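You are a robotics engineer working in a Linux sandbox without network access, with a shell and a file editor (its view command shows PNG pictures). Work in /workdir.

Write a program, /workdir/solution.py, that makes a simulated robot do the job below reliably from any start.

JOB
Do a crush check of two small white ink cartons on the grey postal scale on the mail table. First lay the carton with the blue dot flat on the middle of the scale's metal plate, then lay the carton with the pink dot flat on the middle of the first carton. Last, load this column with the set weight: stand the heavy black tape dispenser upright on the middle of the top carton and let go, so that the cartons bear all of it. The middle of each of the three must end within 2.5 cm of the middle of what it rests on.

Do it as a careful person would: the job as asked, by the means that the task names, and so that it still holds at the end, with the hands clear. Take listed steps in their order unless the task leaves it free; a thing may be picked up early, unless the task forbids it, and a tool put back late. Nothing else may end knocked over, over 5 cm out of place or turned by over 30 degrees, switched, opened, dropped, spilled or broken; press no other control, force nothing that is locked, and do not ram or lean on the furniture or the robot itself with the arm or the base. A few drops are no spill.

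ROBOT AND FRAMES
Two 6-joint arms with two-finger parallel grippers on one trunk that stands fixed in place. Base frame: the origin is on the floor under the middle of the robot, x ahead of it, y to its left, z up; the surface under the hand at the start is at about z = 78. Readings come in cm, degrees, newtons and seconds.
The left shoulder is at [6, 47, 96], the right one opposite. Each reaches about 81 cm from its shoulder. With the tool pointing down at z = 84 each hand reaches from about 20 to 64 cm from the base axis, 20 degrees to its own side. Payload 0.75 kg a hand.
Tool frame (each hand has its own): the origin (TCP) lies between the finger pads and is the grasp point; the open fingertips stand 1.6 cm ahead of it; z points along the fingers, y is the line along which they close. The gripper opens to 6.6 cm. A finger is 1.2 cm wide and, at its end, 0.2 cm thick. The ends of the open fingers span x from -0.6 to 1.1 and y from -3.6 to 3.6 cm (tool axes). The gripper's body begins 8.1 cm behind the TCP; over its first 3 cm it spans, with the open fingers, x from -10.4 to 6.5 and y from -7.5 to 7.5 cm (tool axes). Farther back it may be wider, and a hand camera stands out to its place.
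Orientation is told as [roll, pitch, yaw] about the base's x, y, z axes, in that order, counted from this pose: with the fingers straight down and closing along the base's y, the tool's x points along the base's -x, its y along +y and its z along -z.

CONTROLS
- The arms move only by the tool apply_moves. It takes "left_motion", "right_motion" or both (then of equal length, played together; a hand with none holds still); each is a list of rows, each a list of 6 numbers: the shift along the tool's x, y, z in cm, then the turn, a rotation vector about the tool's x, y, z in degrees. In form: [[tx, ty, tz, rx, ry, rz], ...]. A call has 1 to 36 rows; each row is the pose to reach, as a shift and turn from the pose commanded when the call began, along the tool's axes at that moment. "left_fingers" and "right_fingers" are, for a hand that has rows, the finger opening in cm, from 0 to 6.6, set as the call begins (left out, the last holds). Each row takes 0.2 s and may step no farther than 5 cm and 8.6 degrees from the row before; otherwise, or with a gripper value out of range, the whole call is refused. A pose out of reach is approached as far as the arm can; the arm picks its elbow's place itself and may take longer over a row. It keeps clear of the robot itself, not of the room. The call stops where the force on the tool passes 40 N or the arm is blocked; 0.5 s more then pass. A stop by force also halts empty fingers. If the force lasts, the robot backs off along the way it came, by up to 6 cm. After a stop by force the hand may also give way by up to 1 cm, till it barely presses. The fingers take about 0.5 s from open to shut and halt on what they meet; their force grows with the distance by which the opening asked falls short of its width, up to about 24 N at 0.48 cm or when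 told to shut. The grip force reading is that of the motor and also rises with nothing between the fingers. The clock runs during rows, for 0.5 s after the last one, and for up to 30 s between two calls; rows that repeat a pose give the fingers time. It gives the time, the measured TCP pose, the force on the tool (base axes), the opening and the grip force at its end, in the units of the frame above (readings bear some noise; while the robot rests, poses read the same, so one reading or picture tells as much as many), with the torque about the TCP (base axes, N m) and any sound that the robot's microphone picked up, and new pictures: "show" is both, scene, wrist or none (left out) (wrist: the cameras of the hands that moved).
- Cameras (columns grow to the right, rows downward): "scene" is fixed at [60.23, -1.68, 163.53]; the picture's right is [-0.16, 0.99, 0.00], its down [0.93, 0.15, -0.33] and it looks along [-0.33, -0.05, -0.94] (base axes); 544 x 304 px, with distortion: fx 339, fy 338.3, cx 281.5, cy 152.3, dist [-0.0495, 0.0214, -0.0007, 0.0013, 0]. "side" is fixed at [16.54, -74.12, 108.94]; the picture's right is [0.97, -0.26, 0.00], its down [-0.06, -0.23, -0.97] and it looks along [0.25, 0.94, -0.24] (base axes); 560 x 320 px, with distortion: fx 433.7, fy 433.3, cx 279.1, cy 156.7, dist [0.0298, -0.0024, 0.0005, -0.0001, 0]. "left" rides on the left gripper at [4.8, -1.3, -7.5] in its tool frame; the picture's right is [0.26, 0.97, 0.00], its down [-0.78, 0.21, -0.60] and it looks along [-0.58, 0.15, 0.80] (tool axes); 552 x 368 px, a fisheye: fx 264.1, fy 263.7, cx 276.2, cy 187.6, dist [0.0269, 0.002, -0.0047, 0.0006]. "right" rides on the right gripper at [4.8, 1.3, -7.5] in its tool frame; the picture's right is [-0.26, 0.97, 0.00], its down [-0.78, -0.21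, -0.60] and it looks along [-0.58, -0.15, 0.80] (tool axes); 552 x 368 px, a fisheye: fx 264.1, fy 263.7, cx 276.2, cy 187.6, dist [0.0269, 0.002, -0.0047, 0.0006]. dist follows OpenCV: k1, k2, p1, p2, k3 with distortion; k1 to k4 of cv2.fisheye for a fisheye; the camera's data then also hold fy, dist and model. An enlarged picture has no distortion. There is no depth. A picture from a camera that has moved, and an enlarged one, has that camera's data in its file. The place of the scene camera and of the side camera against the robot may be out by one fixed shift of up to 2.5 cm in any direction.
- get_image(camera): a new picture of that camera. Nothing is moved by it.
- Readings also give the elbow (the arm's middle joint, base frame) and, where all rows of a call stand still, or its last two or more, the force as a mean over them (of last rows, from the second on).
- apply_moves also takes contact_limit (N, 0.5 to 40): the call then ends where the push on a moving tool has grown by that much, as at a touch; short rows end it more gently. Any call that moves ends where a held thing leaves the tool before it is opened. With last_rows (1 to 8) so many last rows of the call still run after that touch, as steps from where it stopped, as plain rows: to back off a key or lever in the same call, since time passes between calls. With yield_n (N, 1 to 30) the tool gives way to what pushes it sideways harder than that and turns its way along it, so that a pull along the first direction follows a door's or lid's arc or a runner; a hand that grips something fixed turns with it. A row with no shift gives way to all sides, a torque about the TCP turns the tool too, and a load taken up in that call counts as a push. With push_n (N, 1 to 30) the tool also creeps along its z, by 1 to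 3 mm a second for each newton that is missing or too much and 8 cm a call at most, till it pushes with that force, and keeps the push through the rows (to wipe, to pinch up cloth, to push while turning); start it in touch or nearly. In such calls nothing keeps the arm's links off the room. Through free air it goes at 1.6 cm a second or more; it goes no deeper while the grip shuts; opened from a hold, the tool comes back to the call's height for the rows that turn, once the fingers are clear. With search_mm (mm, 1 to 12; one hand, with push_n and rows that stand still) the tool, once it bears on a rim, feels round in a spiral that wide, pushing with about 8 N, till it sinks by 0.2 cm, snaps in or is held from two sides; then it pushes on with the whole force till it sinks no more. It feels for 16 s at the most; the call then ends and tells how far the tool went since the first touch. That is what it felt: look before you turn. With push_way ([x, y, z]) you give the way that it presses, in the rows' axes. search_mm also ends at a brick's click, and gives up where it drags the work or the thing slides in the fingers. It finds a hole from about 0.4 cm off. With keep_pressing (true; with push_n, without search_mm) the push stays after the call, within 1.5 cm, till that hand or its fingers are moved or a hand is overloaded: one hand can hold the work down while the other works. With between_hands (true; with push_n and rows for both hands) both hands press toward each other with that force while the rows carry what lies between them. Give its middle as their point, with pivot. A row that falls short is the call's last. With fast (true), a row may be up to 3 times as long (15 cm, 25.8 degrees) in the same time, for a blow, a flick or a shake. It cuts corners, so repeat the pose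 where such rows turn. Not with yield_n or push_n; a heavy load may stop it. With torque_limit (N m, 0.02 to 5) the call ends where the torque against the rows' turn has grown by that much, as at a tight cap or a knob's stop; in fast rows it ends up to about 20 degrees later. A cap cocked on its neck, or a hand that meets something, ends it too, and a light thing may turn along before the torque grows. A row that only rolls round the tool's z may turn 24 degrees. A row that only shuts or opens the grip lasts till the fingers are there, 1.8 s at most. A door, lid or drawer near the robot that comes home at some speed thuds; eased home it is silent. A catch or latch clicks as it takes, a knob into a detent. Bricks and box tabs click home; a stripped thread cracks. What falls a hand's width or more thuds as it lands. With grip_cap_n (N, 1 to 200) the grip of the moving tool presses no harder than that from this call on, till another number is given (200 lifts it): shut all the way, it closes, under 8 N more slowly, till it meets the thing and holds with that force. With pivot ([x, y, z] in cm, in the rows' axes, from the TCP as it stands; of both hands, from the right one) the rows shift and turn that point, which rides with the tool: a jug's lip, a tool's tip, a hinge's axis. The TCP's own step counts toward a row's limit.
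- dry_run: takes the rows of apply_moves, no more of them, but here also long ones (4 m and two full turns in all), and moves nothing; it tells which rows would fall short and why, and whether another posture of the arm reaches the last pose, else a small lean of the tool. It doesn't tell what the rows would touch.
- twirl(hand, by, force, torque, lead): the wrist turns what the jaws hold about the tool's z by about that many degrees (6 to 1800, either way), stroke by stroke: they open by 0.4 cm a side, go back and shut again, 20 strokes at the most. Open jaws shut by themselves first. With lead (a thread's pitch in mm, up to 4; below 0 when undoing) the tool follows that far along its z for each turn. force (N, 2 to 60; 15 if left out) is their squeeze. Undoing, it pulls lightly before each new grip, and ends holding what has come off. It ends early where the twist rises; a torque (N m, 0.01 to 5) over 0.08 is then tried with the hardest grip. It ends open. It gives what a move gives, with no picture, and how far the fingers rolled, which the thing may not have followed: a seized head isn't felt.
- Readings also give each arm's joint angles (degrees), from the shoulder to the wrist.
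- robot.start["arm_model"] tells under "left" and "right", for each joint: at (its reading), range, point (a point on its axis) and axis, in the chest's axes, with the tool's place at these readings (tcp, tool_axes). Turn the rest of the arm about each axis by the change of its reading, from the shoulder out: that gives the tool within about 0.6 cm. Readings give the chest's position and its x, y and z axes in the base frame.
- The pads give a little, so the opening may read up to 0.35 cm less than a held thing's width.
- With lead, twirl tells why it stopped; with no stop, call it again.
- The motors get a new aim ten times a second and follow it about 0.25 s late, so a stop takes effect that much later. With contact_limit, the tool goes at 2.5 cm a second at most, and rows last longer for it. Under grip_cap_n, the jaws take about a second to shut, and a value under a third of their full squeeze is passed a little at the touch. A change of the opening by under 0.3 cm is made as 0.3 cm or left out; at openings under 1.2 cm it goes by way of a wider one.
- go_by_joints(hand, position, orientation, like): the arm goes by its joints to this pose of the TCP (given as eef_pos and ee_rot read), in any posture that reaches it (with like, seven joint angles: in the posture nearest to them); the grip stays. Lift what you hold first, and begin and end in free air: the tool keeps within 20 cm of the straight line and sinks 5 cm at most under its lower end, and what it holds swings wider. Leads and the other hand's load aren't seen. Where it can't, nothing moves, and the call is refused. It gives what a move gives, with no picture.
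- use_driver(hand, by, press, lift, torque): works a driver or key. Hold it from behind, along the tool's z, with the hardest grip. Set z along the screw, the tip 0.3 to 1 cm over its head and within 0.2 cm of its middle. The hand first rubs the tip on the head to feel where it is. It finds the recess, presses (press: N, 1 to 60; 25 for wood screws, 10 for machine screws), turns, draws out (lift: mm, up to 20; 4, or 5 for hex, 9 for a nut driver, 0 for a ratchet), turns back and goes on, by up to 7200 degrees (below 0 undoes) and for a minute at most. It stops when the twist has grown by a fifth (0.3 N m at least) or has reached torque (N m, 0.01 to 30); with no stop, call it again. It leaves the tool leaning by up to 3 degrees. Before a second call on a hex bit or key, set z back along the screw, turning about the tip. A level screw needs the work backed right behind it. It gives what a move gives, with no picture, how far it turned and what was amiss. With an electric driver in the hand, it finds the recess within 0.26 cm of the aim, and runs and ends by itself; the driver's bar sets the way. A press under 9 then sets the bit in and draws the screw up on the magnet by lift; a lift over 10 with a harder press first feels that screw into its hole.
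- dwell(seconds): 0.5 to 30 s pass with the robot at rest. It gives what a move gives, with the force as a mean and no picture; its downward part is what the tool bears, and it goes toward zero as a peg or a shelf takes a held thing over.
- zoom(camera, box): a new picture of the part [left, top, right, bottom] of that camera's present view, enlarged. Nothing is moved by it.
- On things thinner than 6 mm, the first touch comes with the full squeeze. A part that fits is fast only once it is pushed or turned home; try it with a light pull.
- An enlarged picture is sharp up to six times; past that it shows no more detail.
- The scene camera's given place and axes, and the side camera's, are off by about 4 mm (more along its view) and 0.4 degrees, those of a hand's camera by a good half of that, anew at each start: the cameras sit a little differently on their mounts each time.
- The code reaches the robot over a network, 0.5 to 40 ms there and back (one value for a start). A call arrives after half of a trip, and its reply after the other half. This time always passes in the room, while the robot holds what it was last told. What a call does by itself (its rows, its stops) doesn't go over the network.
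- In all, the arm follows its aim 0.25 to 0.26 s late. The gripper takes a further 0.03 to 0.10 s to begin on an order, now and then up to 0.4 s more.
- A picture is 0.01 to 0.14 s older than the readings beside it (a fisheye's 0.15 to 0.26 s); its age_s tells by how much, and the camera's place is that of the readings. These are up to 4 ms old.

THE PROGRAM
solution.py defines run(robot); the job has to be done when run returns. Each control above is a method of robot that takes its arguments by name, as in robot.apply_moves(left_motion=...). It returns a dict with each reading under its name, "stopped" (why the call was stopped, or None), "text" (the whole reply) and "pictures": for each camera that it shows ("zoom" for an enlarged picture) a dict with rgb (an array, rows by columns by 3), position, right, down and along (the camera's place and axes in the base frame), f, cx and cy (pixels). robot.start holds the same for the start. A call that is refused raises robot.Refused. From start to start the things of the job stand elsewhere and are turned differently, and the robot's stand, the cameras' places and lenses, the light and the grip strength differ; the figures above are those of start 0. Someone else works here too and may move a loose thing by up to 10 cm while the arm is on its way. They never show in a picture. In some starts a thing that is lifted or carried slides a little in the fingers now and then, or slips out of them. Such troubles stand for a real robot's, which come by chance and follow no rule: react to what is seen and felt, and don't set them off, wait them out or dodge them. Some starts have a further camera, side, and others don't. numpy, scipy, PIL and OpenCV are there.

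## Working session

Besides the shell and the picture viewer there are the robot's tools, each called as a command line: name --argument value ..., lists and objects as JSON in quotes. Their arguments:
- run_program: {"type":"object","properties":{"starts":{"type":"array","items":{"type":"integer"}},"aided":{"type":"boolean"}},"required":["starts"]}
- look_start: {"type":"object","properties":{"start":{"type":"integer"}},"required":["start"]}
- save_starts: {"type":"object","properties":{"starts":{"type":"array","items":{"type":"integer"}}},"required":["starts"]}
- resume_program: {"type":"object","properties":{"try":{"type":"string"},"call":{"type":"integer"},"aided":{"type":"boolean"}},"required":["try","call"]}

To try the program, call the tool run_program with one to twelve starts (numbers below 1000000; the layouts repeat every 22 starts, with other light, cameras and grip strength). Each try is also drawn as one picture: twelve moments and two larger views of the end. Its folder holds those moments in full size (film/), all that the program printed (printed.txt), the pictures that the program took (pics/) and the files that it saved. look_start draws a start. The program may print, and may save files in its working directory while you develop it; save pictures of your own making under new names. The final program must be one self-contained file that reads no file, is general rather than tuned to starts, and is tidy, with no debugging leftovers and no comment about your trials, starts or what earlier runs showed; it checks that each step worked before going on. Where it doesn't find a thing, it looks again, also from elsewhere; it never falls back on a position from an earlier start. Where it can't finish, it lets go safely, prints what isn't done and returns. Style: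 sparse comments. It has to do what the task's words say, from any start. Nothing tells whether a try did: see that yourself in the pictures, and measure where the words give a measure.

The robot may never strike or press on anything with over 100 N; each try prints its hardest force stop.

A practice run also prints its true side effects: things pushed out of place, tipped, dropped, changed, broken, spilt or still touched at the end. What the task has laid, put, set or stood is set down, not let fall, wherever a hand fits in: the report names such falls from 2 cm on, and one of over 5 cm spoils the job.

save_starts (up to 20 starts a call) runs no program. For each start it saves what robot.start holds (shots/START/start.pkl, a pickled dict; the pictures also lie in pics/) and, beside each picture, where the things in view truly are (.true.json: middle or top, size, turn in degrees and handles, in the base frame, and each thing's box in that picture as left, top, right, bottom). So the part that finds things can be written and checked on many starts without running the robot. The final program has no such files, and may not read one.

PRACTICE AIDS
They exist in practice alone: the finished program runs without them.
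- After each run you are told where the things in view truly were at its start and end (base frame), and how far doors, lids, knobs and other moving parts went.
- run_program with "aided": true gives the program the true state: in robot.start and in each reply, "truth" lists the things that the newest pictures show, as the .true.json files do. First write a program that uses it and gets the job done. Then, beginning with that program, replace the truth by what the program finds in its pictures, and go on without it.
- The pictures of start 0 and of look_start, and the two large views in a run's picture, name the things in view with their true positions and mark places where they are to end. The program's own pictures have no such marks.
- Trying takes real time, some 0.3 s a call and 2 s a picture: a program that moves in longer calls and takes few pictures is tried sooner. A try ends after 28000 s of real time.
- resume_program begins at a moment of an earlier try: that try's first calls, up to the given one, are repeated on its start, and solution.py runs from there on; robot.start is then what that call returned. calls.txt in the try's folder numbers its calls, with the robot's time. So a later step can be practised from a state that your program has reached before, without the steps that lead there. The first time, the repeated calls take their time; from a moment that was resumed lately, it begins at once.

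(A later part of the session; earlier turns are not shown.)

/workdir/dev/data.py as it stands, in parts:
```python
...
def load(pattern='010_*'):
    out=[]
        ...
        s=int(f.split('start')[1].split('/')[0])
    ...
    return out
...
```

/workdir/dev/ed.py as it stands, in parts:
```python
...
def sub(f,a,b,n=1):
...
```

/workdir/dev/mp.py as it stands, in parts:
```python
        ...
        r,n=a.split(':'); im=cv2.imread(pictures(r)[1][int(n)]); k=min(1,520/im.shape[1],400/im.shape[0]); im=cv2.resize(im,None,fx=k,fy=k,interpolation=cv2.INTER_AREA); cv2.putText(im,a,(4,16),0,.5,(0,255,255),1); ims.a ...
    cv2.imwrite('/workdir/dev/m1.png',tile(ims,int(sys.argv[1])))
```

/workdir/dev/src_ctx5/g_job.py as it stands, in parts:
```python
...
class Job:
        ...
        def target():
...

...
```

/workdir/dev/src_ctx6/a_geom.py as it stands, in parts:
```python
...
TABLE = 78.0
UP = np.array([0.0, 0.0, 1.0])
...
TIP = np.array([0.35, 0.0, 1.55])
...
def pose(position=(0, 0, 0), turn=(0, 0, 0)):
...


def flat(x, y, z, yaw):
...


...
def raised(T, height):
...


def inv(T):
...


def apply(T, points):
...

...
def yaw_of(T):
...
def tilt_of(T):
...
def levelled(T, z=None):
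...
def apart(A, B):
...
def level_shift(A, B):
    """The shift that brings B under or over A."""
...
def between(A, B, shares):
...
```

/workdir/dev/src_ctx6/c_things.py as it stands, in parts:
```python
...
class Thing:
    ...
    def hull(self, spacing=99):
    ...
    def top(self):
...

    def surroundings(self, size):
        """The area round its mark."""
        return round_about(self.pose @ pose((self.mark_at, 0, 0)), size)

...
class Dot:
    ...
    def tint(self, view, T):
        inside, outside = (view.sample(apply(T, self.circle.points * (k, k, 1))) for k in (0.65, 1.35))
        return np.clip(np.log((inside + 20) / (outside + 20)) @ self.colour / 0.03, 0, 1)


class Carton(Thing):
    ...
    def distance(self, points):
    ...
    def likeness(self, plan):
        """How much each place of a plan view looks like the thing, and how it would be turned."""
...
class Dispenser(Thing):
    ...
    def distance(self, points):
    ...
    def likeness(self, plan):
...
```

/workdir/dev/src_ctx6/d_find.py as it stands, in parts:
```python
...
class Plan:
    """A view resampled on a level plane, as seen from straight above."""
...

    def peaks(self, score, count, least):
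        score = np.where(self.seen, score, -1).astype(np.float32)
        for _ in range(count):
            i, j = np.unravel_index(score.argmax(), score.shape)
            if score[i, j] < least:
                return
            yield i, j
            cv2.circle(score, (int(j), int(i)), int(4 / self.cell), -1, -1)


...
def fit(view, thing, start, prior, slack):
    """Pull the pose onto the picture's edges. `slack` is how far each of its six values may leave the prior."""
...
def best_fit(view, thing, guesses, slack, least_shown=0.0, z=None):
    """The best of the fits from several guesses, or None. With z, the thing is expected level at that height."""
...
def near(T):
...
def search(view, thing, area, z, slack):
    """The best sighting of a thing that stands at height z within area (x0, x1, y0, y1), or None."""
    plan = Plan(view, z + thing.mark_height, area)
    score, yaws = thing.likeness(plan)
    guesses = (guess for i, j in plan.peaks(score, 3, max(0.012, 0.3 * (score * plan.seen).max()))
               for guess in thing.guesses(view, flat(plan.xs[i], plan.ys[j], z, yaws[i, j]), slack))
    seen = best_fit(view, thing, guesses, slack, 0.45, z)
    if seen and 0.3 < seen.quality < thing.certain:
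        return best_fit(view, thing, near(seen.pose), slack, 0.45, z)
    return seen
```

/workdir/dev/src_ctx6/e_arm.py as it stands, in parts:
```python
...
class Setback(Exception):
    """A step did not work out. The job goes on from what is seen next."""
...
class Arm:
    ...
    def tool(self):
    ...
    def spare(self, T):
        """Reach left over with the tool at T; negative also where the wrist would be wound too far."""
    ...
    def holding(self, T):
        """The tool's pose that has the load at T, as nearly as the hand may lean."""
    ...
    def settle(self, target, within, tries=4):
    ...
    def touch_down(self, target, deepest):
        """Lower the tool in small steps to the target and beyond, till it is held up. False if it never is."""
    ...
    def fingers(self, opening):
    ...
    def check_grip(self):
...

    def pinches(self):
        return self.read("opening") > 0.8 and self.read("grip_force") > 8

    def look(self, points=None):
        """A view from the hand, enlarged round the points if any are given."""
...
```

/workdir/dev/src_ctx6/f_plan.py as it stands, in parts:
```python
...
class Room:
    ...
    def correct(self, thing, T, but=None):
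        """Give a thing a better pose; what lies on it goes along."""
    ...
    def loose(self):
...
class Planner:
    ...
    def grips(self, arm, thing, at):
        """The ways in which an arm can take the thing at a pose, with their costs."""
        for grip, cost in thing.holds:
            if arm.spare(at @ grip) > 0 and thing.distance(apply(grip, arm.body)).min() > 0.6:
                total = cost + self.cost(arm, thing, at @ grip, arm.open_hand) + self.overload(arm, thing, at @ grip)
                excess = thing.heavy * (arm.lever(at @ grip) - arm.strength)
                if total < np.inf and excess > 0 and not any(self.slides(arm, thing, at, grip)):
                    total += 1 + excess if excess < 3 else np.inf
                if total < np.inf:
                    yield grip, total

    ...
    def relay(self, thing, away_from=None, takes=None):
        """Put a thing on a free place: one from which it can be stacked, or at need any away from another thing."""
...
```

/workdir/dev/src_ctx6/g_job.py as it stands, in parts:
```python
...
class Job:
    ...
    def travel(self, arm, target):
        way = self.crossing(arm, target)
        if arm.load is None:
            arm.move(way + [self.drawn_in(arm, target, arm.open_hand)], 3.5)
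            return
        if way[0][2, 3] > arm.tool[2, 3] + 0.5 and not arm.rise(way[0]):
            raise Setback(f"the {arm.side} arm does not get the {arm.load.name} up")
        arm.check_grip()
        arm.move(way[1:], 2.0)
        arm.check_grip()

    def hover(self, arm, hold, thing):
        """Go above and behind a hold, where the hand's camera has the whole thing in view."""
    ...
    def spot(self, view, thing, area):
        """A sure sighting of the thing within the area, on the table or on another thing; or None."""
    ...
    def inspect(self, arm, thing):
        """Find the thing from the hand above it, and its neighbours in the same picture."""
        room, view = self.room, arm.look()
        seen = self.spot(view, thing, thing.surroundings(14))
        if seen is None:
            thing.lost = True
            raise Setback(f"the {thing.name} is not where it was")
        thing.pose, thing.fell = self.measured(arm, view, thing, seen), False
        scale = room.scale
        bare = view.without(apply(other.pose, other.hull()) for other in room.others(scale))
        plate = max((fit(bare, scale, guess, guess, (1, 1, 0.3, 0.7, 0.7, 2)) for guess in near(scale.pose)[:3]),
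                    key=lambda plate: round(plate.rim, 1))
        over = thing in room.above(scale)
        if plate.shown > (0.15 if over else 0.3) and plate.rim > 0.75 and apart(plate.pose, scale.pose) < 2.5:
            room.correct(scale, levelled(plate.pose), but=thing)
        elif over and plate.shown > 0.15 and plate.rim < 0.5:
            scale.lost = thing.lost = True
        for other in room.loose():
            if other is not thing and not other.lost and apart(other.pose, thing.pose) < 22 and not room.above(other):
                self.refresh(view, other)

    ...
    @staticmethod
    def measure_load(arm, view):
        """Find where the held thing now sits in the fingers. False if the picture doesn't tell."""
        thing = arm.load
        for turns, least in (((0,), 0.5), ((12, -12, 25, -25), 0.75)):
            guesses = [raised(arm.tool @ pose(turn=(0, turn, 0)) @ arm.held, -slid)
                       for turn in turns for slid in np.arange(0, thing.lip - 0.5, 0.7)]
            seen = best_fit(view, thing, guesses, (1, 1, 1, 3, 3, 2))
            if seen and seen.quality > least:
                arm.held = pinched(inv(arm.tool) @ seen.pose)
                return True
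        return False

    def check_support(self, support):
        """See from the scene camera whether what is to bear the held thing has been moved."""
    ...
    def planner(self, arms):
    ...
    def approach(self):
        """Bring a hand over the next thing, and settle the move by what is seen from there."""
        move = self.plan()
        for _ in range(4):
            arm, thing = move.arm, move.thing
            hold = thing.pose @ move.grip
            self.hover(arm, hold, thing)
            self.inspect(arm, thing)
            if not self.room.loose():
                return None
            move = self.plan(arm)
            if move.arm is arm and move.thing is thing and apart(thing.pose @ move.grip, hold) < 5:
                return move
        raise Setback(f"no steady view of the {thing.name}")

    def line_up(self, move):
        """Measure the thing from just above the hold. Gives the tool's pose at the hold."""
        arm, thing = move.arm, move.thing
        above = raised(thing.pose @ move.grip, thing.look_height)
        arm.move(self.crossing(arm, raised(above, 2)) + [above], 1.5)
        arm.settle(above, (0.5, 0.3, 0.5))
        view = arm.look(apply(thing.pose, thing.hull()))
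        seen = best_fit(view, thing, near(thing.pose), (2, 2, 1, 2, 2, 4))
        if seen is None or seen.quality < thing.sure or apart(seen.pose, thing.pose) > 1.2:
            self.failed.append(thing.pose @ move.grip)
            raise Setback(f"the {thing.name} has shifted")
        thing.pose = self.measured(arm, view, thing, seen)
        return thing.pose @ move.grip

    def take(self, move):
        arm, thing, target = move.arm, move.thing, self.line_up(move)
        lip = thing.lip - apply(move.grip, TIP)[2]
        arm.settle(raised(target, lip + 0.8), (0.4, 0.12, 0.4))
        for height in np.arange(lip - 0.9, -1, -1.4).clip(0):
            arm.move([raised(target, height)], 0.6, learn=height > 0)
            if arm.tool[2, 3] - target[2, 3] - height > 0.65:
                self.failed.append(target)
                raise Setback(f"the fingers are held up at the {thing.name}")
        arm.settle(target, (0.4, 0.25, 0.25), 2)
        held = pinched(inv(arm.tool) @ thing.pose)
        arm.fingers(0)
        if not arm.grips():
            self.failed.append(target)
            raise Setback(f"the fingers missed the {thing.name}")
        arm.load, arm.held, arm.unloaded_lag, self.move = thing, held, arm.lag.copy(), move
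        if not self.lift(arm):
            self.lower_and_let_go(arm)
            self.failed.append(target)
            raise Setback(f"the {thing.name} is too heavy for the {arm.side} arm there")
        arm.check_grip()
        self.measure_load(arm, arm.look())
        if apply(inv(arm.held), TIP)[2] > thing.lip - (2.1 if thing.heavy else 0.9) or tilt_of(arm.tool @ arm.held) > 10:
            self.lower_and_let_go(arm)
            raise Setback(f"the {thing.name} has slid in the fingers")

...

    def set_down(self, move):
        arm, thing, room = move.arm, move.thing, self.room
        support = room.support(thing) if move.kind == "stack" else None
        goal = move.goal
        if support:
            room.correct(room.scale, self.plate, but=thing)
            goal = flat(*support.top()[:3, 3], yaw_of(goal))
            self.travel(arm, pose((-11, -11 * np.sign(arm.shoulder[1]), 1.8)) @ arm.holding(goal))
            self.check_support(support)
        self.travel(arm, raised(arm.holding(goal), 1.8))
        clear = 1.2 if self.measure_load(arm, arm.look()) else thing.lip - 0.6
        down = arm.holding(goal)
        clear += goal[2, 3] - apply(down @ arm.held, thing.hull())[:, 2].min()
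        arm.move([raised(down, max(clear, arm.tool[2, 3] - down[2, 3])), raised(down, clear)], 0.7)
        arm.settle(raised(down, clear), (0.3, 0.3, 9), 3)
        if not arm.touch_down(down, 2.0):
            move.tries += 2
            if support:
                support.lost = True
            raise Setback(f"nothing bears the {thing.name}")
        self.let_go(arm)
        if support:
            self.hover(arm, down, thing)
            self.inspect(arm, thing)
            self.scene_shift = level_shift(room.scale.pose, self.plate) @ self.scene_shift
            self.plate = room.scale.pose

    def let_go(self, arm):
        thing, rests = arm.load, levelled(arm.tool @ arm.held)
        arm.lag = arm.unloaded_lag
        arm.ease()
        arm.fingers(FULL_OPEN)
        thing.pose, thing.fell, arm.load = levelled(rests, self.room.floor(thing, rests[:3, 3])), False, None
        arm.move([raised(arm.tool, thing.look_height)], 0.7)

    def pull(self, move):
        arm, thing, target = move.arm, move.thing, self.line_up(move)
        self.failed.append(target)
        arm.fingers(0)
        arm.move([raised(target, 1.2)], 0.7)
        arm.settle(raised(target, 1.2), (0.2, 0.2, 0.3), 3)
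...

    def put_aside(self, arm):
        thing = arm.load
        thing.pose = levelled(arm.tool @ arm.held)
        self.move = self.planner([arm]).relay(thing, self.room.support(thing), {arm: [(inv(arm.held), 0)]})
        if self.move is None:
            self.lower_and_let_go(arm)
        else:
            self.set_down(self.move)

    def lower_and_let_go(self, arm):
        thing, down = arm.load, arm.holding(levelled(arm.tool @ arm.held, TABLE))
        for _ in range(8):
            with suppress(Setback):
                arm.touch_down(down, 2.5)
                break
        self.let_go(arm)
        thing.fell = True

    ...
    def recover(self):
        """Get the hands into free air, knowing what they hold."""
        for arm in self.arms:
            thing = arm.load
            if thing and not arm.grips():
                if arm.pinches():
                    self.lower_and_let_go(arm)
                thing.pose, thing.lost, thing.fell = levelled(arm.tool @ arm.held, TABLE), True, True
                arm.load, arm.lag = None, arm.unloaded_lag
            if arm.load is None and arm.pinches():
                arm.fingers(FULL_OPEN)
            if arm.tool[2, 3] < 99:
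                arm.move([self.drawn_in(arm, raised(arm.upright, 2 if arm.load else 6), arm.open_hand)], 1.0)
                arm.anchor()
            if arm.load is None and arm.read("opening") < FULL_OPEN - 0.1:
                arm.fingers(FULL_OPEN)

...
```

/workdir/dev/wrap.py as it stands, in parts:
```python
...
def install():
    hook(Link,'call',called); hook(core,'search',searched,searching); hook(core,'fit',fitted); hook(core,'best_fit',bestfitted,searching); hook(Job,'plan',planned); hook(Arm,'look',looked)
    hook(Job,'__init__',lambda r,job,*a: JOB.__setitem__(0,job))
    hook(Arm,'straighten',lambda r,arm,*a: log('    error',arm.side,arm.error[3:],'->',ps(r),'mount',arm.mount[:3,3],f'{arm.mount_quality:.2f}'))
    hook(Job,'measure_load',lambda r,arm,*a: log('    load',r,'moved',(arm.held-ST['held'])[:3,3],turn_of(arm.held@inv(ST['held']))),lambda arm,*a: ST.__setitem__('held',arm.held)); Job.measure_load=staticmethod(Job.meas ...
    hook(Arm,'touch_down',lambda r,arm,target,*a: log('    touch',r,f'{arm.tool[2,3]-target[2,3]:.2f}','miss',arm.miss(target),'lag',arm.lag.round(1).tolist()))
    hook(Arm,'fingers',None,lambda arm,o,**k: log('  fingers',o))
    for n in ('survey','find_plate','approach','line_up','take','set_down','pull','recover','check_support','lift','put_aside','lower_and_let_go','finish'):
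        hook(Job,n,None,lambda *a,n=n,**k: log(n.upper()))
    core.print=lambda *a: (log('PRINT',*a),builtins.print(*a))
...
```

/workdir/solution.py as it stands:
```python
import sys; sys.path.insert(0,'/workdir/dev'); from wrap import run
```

```bash
cd /workdir/dev; cat > /tmp/e1.py <<'E'
import sys; sys.path.insert(0,'/workdir/dev')
from ed import *
G='/workdir/src/a_geom.py'
sub(C,"@ self.colour / 0.03, 0, 1)","@ self.colour / (0.08 if view.near else 0.03), 0, 1)")
sub(C,'''    def surroundings(self, size):''','''    def off(self, T, height):
        """A pose moved away from the thing along its upright axis."""
        return pose(height * self.pose[:3, 2]) @ T

    def surroundings(self, size):''')
sub(D,'''    def peaks(self, score, count, least):
        score = np.where(self.seen, score, -1).astype(np.float32)
''','''    def peaks(self, score, count):
        score = np.where(self.seen, score, -1).astype(np.float32)
        least = max(0.012, 0.3 * score.max())
''')
sub(D,'''    guesses = (guess for i, j in plan.peaks(score, 3, max(0.012, 0.3 * (score * plan.seen).max()))
''','''    guesses = (guess for i, j in plan.peaks(score, 3)
''')
sub(D,'''        return best_fit(view, thing, near(seen.pose), slack, 0.45, z)
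    return seen

''','''        return best_fit(view, thing, near(seen.pose), slack, 0.45, z)
    return seen


def search_aslant(view, carton, area, z):
    """The same for a carton that leans on something."""
    plan = Plan(view, z + carton.mark_height, area)
    starts = (pose((plan.xs[i], plan.ys[j], z + carton.mark_height), (25 * np.cos(a), 25 * np.sin(a), 0)) @ pose(-carton.mark_height * UP)
              for i, j in plan.peaks(carton.likeness(plan)[0], 2) for a in np.arange(6) * np.pi / 3)
    dots = (fit(view, carton.dot, T, T, (3, 3, 3, 8, 8, 0.1)) for T in starts)
    guesses = (dot.pose @ flat(0, 0, 0, turn) for dot in dots if dot.mark * dot.tint > 0.5 for turn in range(0, 180, 20))
    return best_fit(view, carton, guesses, (5, 5, 3, 12, 12, 20), 0.45)

''')
sub(P,'''            if arm.spare(at @ grip) > 0 and thing.distance(apply(grip, arm.body)).min() > 0.6:
''','''            if (arm.spare(at @ grip) > 0 and thing.distance(apply(grip, arm.body)).min() > 0.6
                    and apply(at @ grip, arm.open_hand)[:, 2].min() > apply(at, thing.hull())[:, 2].min()):
''')
sub(J,'''        seen = self.spot(view, thing, thing.surroundings(14))
        if seen is None:
            thing.lost = True
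''','''        seen = self.spot(view, thing, thing.surroundings(14))
        if isinstance(thing, Carton) and (seen is None or seen.quality < thing.certain):
            aslant = search_aslant(view, thing, thing.surroundings(6), thing.pose[2, 3] + 1)
            if aslant and aslant.quality > (seen.quality if seen else thing.sure) + 0.1:
                seen = aslant
        if seen is None or (apart(seen.pose, thing.pose) > 4 and seen.quality < 0.7):
            thing.lost = True
''')
sub(J,'''            self.hover(arm, hold, thing)
            self.inspect(arm, thing)
            if not self.room.loose():
''','''            self.failed.append(hold)
            self.hover(arm, hold, thing)
            self.inspect(arm, thing)
            self.failed.pop()
            if not self.room.loose():
''')
sub(J,'''        above = raised(thing.pose @ move.grip, thing.look_height)
''','''        above = thing.off(thing.pose @ move.grip, thing.look_height)
''')
sub(J,'''        arm.settle(raised(target, lip + 0.8), (0.4, 0.12, 0.4))''','''        arm.settle(thing.off(target, lip + 0.8), (0.4, 0.12, 0.4))''')
sub(J,'''            arm.move([raised(target, height)], 0.6, learn=height > 0)
            if arm.tool[2, 3] - target[2, 3] - height > 0.65:''','''            arm.move([thing.off(target, height)], 0.6, learn=height > 0)
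            if (arm.tool - target)[:3, 3] @ thing.pose[:3, 2] - height > 0.65:''')
sub(J,'''        arm.check_grip()
        self.measure_load(arm, arm.look())
        if apply(inv(arm.held), TIP)[2] > thing.lip - (2.1 if thing.heavy else 0.9) or tilt_of(arm.tool @ arm.held) > 10:
            self.lower_and_let_go(arm)
''','''        arm.check_grip()
        self.measure_load(arm)
        if arm.holds_barely() or tilt_of(inv(held) @ arm.held) > 10:
            self.lower_and_let_go(arm)
''')
sub(J,'''    def measure_load(arm, view):
        """Find where the held thing now sits in the fingers. False if the picture doesn't tell."""
        thing = arm.load
''','''    def measure_load(arm):
        """Find where the held thing now sits in the fingers. False if the picture doesn't tell."""
        thing, view = arm.load, arm.look()
''')
sub(A,'''    def pinches(self):''','''    def holds_barely(self):
        return apply(inv(self.held), TIP)[2] > self.load.lip - (2.1 if self.load.heavy else 0.9)

    def pinches(self):''')
between(J,"    def set_down(self, move):","    def let_go(self, arm):",'''    def set_down(self, move):
        arm, thing, room = move.arm, move.thing, self.room
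        support = room.support(thing) if move.kind == "stack" else None
        goal, height = move.goal, 2.6 if support and thing.heavy else 1.8
        if support:
            room.correct(room.scale, self.plate, but=thing)
            goal = flat(*support.top()[:3, 3], yaw_of(goal))
            self.travel(arm, pose((-11, -11 * np.sign(arm.shoulder[1]), height)) @ arm.holding(goal))
            self.check_support(support)
            if thing.heavy and self.measure_load(arm) and arm.holds_barely():
                move.tries += 2
                raise Setback(f"the {thing.name} has slid in the fingers")
        self.travel(arm, raised(arm.holding(goal), height))
        if not self.land(arm, goal):
            for other in [support] if support else room.loose():
                other.lost = other is not thing
            move.goal = levelled(thing.pose)
            raise Setback(f"the place for the {thing.name} is not as it was seen")
        down = arm.tool
        self.let_go(arm)
        if support:
            self.hover(arm, down, thing)
            self.inspect(arm, thing)
            self.scene_shift = level_shift(room.scale.pose, self.plate) @ self.scene_shift
            self.plate = room.scale.pose

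    def land(self, arm, goal):
        """Lower the load onto the goal. False if nothing bears it at that height."""
        thing = arm.load
        clear = 1.2 if self.measure_load(arm) else thing.lip - 0.6
        down = arm.holding(goal)
        clear += goal[2, 3] - apply(down @ arm.held, thing.hull())[:, 2].min()
        gap = arm.tool[2, 3] - down[2, 3]
        if thing.heavy:
            clear = min(clear, gap)
        if clear > 0.7:
            arm.move([raised(down, max(clear, gap)), raised(down, clear)], 0.7)
            arm.settle(raised(down, clear), (0.3, 0.3, 9), 3)
        if not arm.touch_down(down, 2.0):
            return False
        return (arm.tool[2, 3] < down[2, 3] + 1.1 or not self.measure_load(arm)
                or arm.tool[2, 3] < arm.holding(goal)[2, 3] + 1.1)

''')
between(J,"    def put_aside(self, arm):","    def lower_and_let_go(self, arm):",'''    def put_aside(self, arm):
        """Set the load on free table, right below if there is room."""
        thing, room, tries = arm.load, self.room, self.move.tries
        thing.pose = levelled(arm.tool @ arm.held)
        free = room.distance(apply(levelled(thing.pose, TABLE), thing.hull(1.5)), thing).min() > 1 and thing.pose[0, 3] > room.front + 3
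        move = None if free or tries > 5 else self.planner([arm]).relay(thing, room.support(thing), {arm: [(inv(arm.held), 0)]})
        if move is None:
            self.lower_and_let_go(arm)
        else:
            self.move, move.tries = move, max(tries, 3)
            self.set_down(move)

''')
sub(J,'''            if arm.tool[2, 3] < 99:
''','''            if arm.tool[2, 3] < 99 and not (arm.load and arm.load.heavy):
''')
E
python3 /tmp/e1.py && sh build.sh && sed -i "s/hook(core,'search',searched,searching);/hook(core,'search',searched,searching); hook(core,'search_aslant',searched,searching);/" wrap.py && python3 -c "import core" && python3 t_plan.py | tail -23 | cut -c1-150
```

```text
0 b:rel r x0.0 z0.6 p10 c4.1 d45.6 ->(34,-16,105) | b:sta l x1.0 z0.6 p35 c1.1 d56.3 | p:sta l x0.0 z0.6 p20 c0.0 d56.0 | t:rel r x0.4 z0.7 p12 c4.0 L
1 b:rel r x0.0 z0.6 p20 c1.5 d45.5 ->(36,-7,-30) | b:sta l x0.0 z0.6 p20 c0.0 d55.7 | p:sta l x-2.0 z0.6 p28 c1.0 d55.8 | t:rel r x0.4 z0.7 p12 c3.2 L
2 b:sta l x0.0 z0.6 p35 c1.0 d57.1 | p:pul r x-2.7 z2.4 p45 c8.3 d56.3 ->(54,-1,0) | p:rel r x-2.0 z0.6 p35 c3.0 d57.1 ->(42,-1,0) | p:sta l x0.0 z0.6
3 b:sta l x0.0 z0.6 p20 c0.0 d54.9 | p:pul l x5.5 z2.4 p45 c4.1 d57.4 ->(49,-1,0) | p:sta l x0.0 z0.6 p35 c1.1 d57.1 | t:rel r x0.4 z0.7 p35 c5.4 L52>
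4 b:sta l x0.0 z0.6 p20 c0.0 d50.7 | p:sta l x-1.0 z0.6 p35 c1.2 d56.7 | t:rel r x0.4 z0.7 p35 c5.7 L57>56 d53>53 ->(34,4,0) | t:sta l x0.4 z0.7 p12 c
5 b:sta l x-2.0 z0.6 p20 c0.5 d54.8 | p:rel r x-1.0 z0.6 p28 c3.2 d57.2 ->(36,-6,-15) | p:sta l x0.0 z0.6 p20 c0.0 d56.1 | t:rel r x0.4 z0.7 p12 c3.9 
6 b:rel r x-2.0 z0.6 p20 c2.8 d43.2 ->(34,-10,-30) | b:sta l x0.0 z0.6 p28 c0.2 d56.0 | p:sta l x-2.0 z1.0 p20 c2.9 d57.6 | t:rel r x0.4 z0.7 p12 c3.9
7 b:sta l x-2.0 z0.6 p28 c1.9 d54.8 | p:sta l x0.0 z0.6 p35 c1.1 d57.1 | t:rel r x0.4 z0.7 p12 c3.0 L47>54 d46>54 ->(34,-1,-30) | t:sta l x0.4 z0.7 p3
8 b:rel r x0.0 z0.6 p20 c1.5 d50.7 ->(36,-6,-15) | b:sta l x0.0 z0.6 p20 c0.0 d56.1 | p:rel r x-1.0 z0.6 p20 c3.2 d49.6 ->(36,-6,-15) | p:sta l x0.0 z
9 b:sta l x-2.0 z1.0 p28 c2.3 d55.4 | p:rel r x0.0 z0.6 p28 c2.2 d53.9 ->(42,0,0) | p:sta l x0.0 z0.6 p20 c0.0 d54.6 | t:rel r x0.4 z0.7 p12 c3.0 L47>
10 b:sta l x0.0 z0.6 p28 c0.3 d56.2 | p:pul l x5.5 z2.4 p45 c3.7 d56.7 ->(48,-1,0) | p:sta l x-1.0 z0.6 p28 c0.9 d57.2 | t:rel r x0.4 z0.7 p35 c4.6 L5
11 b:rel r x0.0 z0.6 p20 c1.4 d38.6 ->(36,-4,0) | b:sta l x0.0 z0.6 p20 c0.0 d55.8 | p:pul l x5.5 z2.4 p45 c3.1 d54.5 ->(44,1,0) | p:sta l x-1.0 z0.6 
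12 b:sta l x0.0 z0.6 p20 c0.0 d52.9 | p:sta l x-2.0 z1.0 p35 c2.8 d52.8 | t:rel r x0.4 z0.7 p12 c3.1 L50>54 d49>54 ->(34,-1,-30) | t:sta l x0.4 z0.7 p
13 b:sta l x0.0 z0.6 p20 c0.0 d48.7 | p:pul l x5.5 z2.4 p45 c3.9 d56.7 ->(54,4,0) | p:sta l x0.0 z0.6 p28 c0.6 d57.1 | t:rel r x0.4 z0.7 p35 c4.1 L53>
14 b:sta l x-2.0 z1.0 p28 c2.7 d57.3 | p:pul r x-2.7 z2.4 p45 c10.6 d57.6 ->(57,-2,0) | p:rel r x-2.0 z0.6 p35 c5.2 d58.1 ->(42,-1,0) | p:sta l x0.0 z
15 b:rel r x-1.0 z0.6 p28 c2.0 d35.4 ->(36,-6,-15) | b:sta l x0.0 z0.6 p20 c0.0 d56.1 | p:rel r x0.0 z0.6 p20 c1.6 d53.2 ->(36,-6,-15) | p:sta l x0.0 
16 b:rel r x0.0 z0.6 p20 c1.5 d40.1 ->(36,-6,-15) | b:sta l x0.0 z0.6 p20 c0.0 d56.1 | p:rel r x-1.0 z0.6 p28 c2.3 d48.8 ->(36,-6,-15) | p:sta l x0.0 
17 b:rel r x0.0 z0.6 p20 c1.5 d49.1 ->(36,-6,-15) | b:sta l x0.0 z0.6 p20 c0.0 d56.1 | p:rel r x-2.0 z0.6 p28 c2.6 d50.2 ->(36,-6,-15) | p:sta l x0.0 
18 b:sta l x0.0 z0.6 p20 c0.0 d55.1 | p:rel r x-1.0 z0.6 p28 c2.1 d51.8 ->(42,-1,0) | p:sta l x0.0 z0.6 p20 c0.0 d55.9 | t:rel r x0.4 z0.7 p12 c3.1 L4
19 b:rel r x0.0 z0.6 p20 c1.5 d39.4 ->(36,-6,-15) | b:sta l x0.0 z0.6 p20 c0.0 d56.1 | p:rel r x0.0 z0.6 p28 c2.2 d57.0 ->(36,-6,-15) | p:sta l x0.0 z
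20 b:sta l x0.0 z0.6 p28 c0.8 d57.4 | p:rel r x0.0 z0.6 p20 c2.4 d55.0 ->(36,-6,-15) | p:sta l x0.0 z0.6 p20 c0.0 d56.1 | t:rel r x0.4 z0.7 p12 c3.8 L
21 b:sta l x0.0 z0.6 p20 c0.0 d53.4 | p:pul l x5.5 z2.4 p45 c5.1 d57.5 ->(50,-1,0) | p:sta l x0.0 z0.6 p35 c1.5 d57.0 | t:rel r x0.4 z0.7 p20 c3.2 L51
```

```bash
cd /workdir; cp dev/core.py solution.py
```

```text
(no output)
```

run_program --starts '[45]'

```text
start 45: the program ran to its end; ended at 299 s after 152 calls; force stops 0; side effects: none; picture: runs/026_start45/film.png
truly, at the start (base frame, cm): cyan ink box middle [39.9, -10.4, 79.2], turned 90.0 degrees; postal scale pan top [51.0, 17.0, 82.4], turned -90.0 degrees; magenta ink box middle [47.9, 0.1, 79.2], turned 90.0 degrees; tape dispenser middle [37.1, -21.3, 81.6], turned -180.0 degrees; postal scale unit switch middle [38.8, 10.0, 81.5], turned to -7.0 degrees (shut -7.0, open 7.0); postal scale tare button middle [38.8, 22.2, 81.3], slid to -0.0 (shut 0.0, open 0.2); postal scale power button middle [38.8, 24.8, 81.3], slid to -0.0 (shut 0.0, open 0.2); scale pan middle [51.0, 17.0, 82.1], slid to 0.05 (shut -0.1, open 0.7); postal scale middle [48.0, 17.0, 79.5], turned -90.0 degrees; disc duplicator check button middle [64.7, -17.3, 95.5], slid to -0.0 (shut 0.0, open 0.2); disc duplicator copy button middle [64.7, -14.0, 95.5], slid to -0.0 (shut 0.0, open 0.2); blunt pencil middle [52.0, -30.2, 78.4], turned -93.0 degrees; disc duplicator power switch middle [69.0, -17.0, 98.5], turned to -7.0 degrees (shut -7.0, open 7.0); blunt pencil middle [55.0, -30.2, 78.4], turned -84.0 degrees; label printer print button middle [71.6, 18.0, 86.8], slid to -0.0 (shut 0.0, open 0.2); mail table far left drawer middle [48.3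, -2.3, 65.6], slid to 0.0 (shut 0.0, open 35.2)
truly, at the end (base frame, cm): cyan ink box middle [51.2, 16.6, 83.4], turned 57.0 degrees; postal scale pan top [51.0, 17.0, 82.2], turned -90.0 degrees; magenta ink box middle [50.8, 16.2, 85.8], turned 57.0 degrees; tape dispenser middle [50.8, 16.1, 90.6], turned 147.0 degrees; coaster with transfer middle [40.0, -56.0, 78.2], turned -85.0 degrees; postal scale power button middle [38.8, 24.8, 81.3], slid to -0.0 (shut 0.0, open 0.2); postal scale tare button middle [38.8, 22.2, 81.3], slid to -0.0 (shut 0.0, open 0.2); coaster with transfer middle [40.0, -67.0, 78.2], turned -80.0 degrees; coaster heat press power switch middle [55.5, -49.0, 80.1], turned to -7.0 degrees (shut -7.0, open 7.0); blunt pencil middle [52.0, -30.2, 78.4], turned -93.0 degrees; blunt pencil middle [55.0, -30.2, 78.4], turned -84.0 degrees; postal scale middle [48.0, 17.0, 79.5], turned -90.0 degrees; postal scale unit switch middle [38.8, 10.0, 81.5], turned to -7.0 degrees (shut -7.0, open 7.0); scale pan middle [51.0, 17.0, 81.9], slid to 0.23 (shut -0.1, open 0.7)
truly, parts that move: postal scale unit switch turns from -7 (shut) to 7 (open) degrees: -7 at the start, -7 to -7 on the way, -7 at the end; postal scale tare button slides from 0 (shut) to 2 (open) mm: -0 at the start, -0 to -0 on the way, -0 at the end; postal scale power button slides from 0 (shut) to 2 (open) mm: -0 at the start, -0 to -0 on the way, -0 at the end; scale pan slides from -1 (shut) to 7 (open) mm: 0.5 at the start, 0.5 to 3.2 on the way, 2.3 at the end; disc duplicator check button slides from 0 (shut) to 2 (open) mm: -0 at the start, -0 to -0 on the way, -0 at the end; disc duplicator copy button slides from 0 (shut) to 2 (open) mm: -0 at the start,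 -0 to -0 on the way, -0 at the end; disc duplicator power switch turns from -7 (shut) to 7 (open) degrees: -7 at the start, -7 to -7 on the way, -7 at the end; label printer print button slides from 0 (shut) to 2 (open) mm: -0 at the start, -0 to -0 on the way, -0 at the end
relay: blue carton, right hand
the blue carton has shifted
relay: blue carton, right hand
stack: blue carton, left hand
stack: pink carton, left hand
relay: tape dispenser, right hand
stack: tape dispenser, left hand
done
```

```bash
cd /workdir; cp dev/core.py dev/core_safe1.py; cp /tmp/sol_wrap.py solution.py; cat solution.py
```

```text
import sys; sys.path.insert(0,'/workdir/dev'); from wrap import run
```

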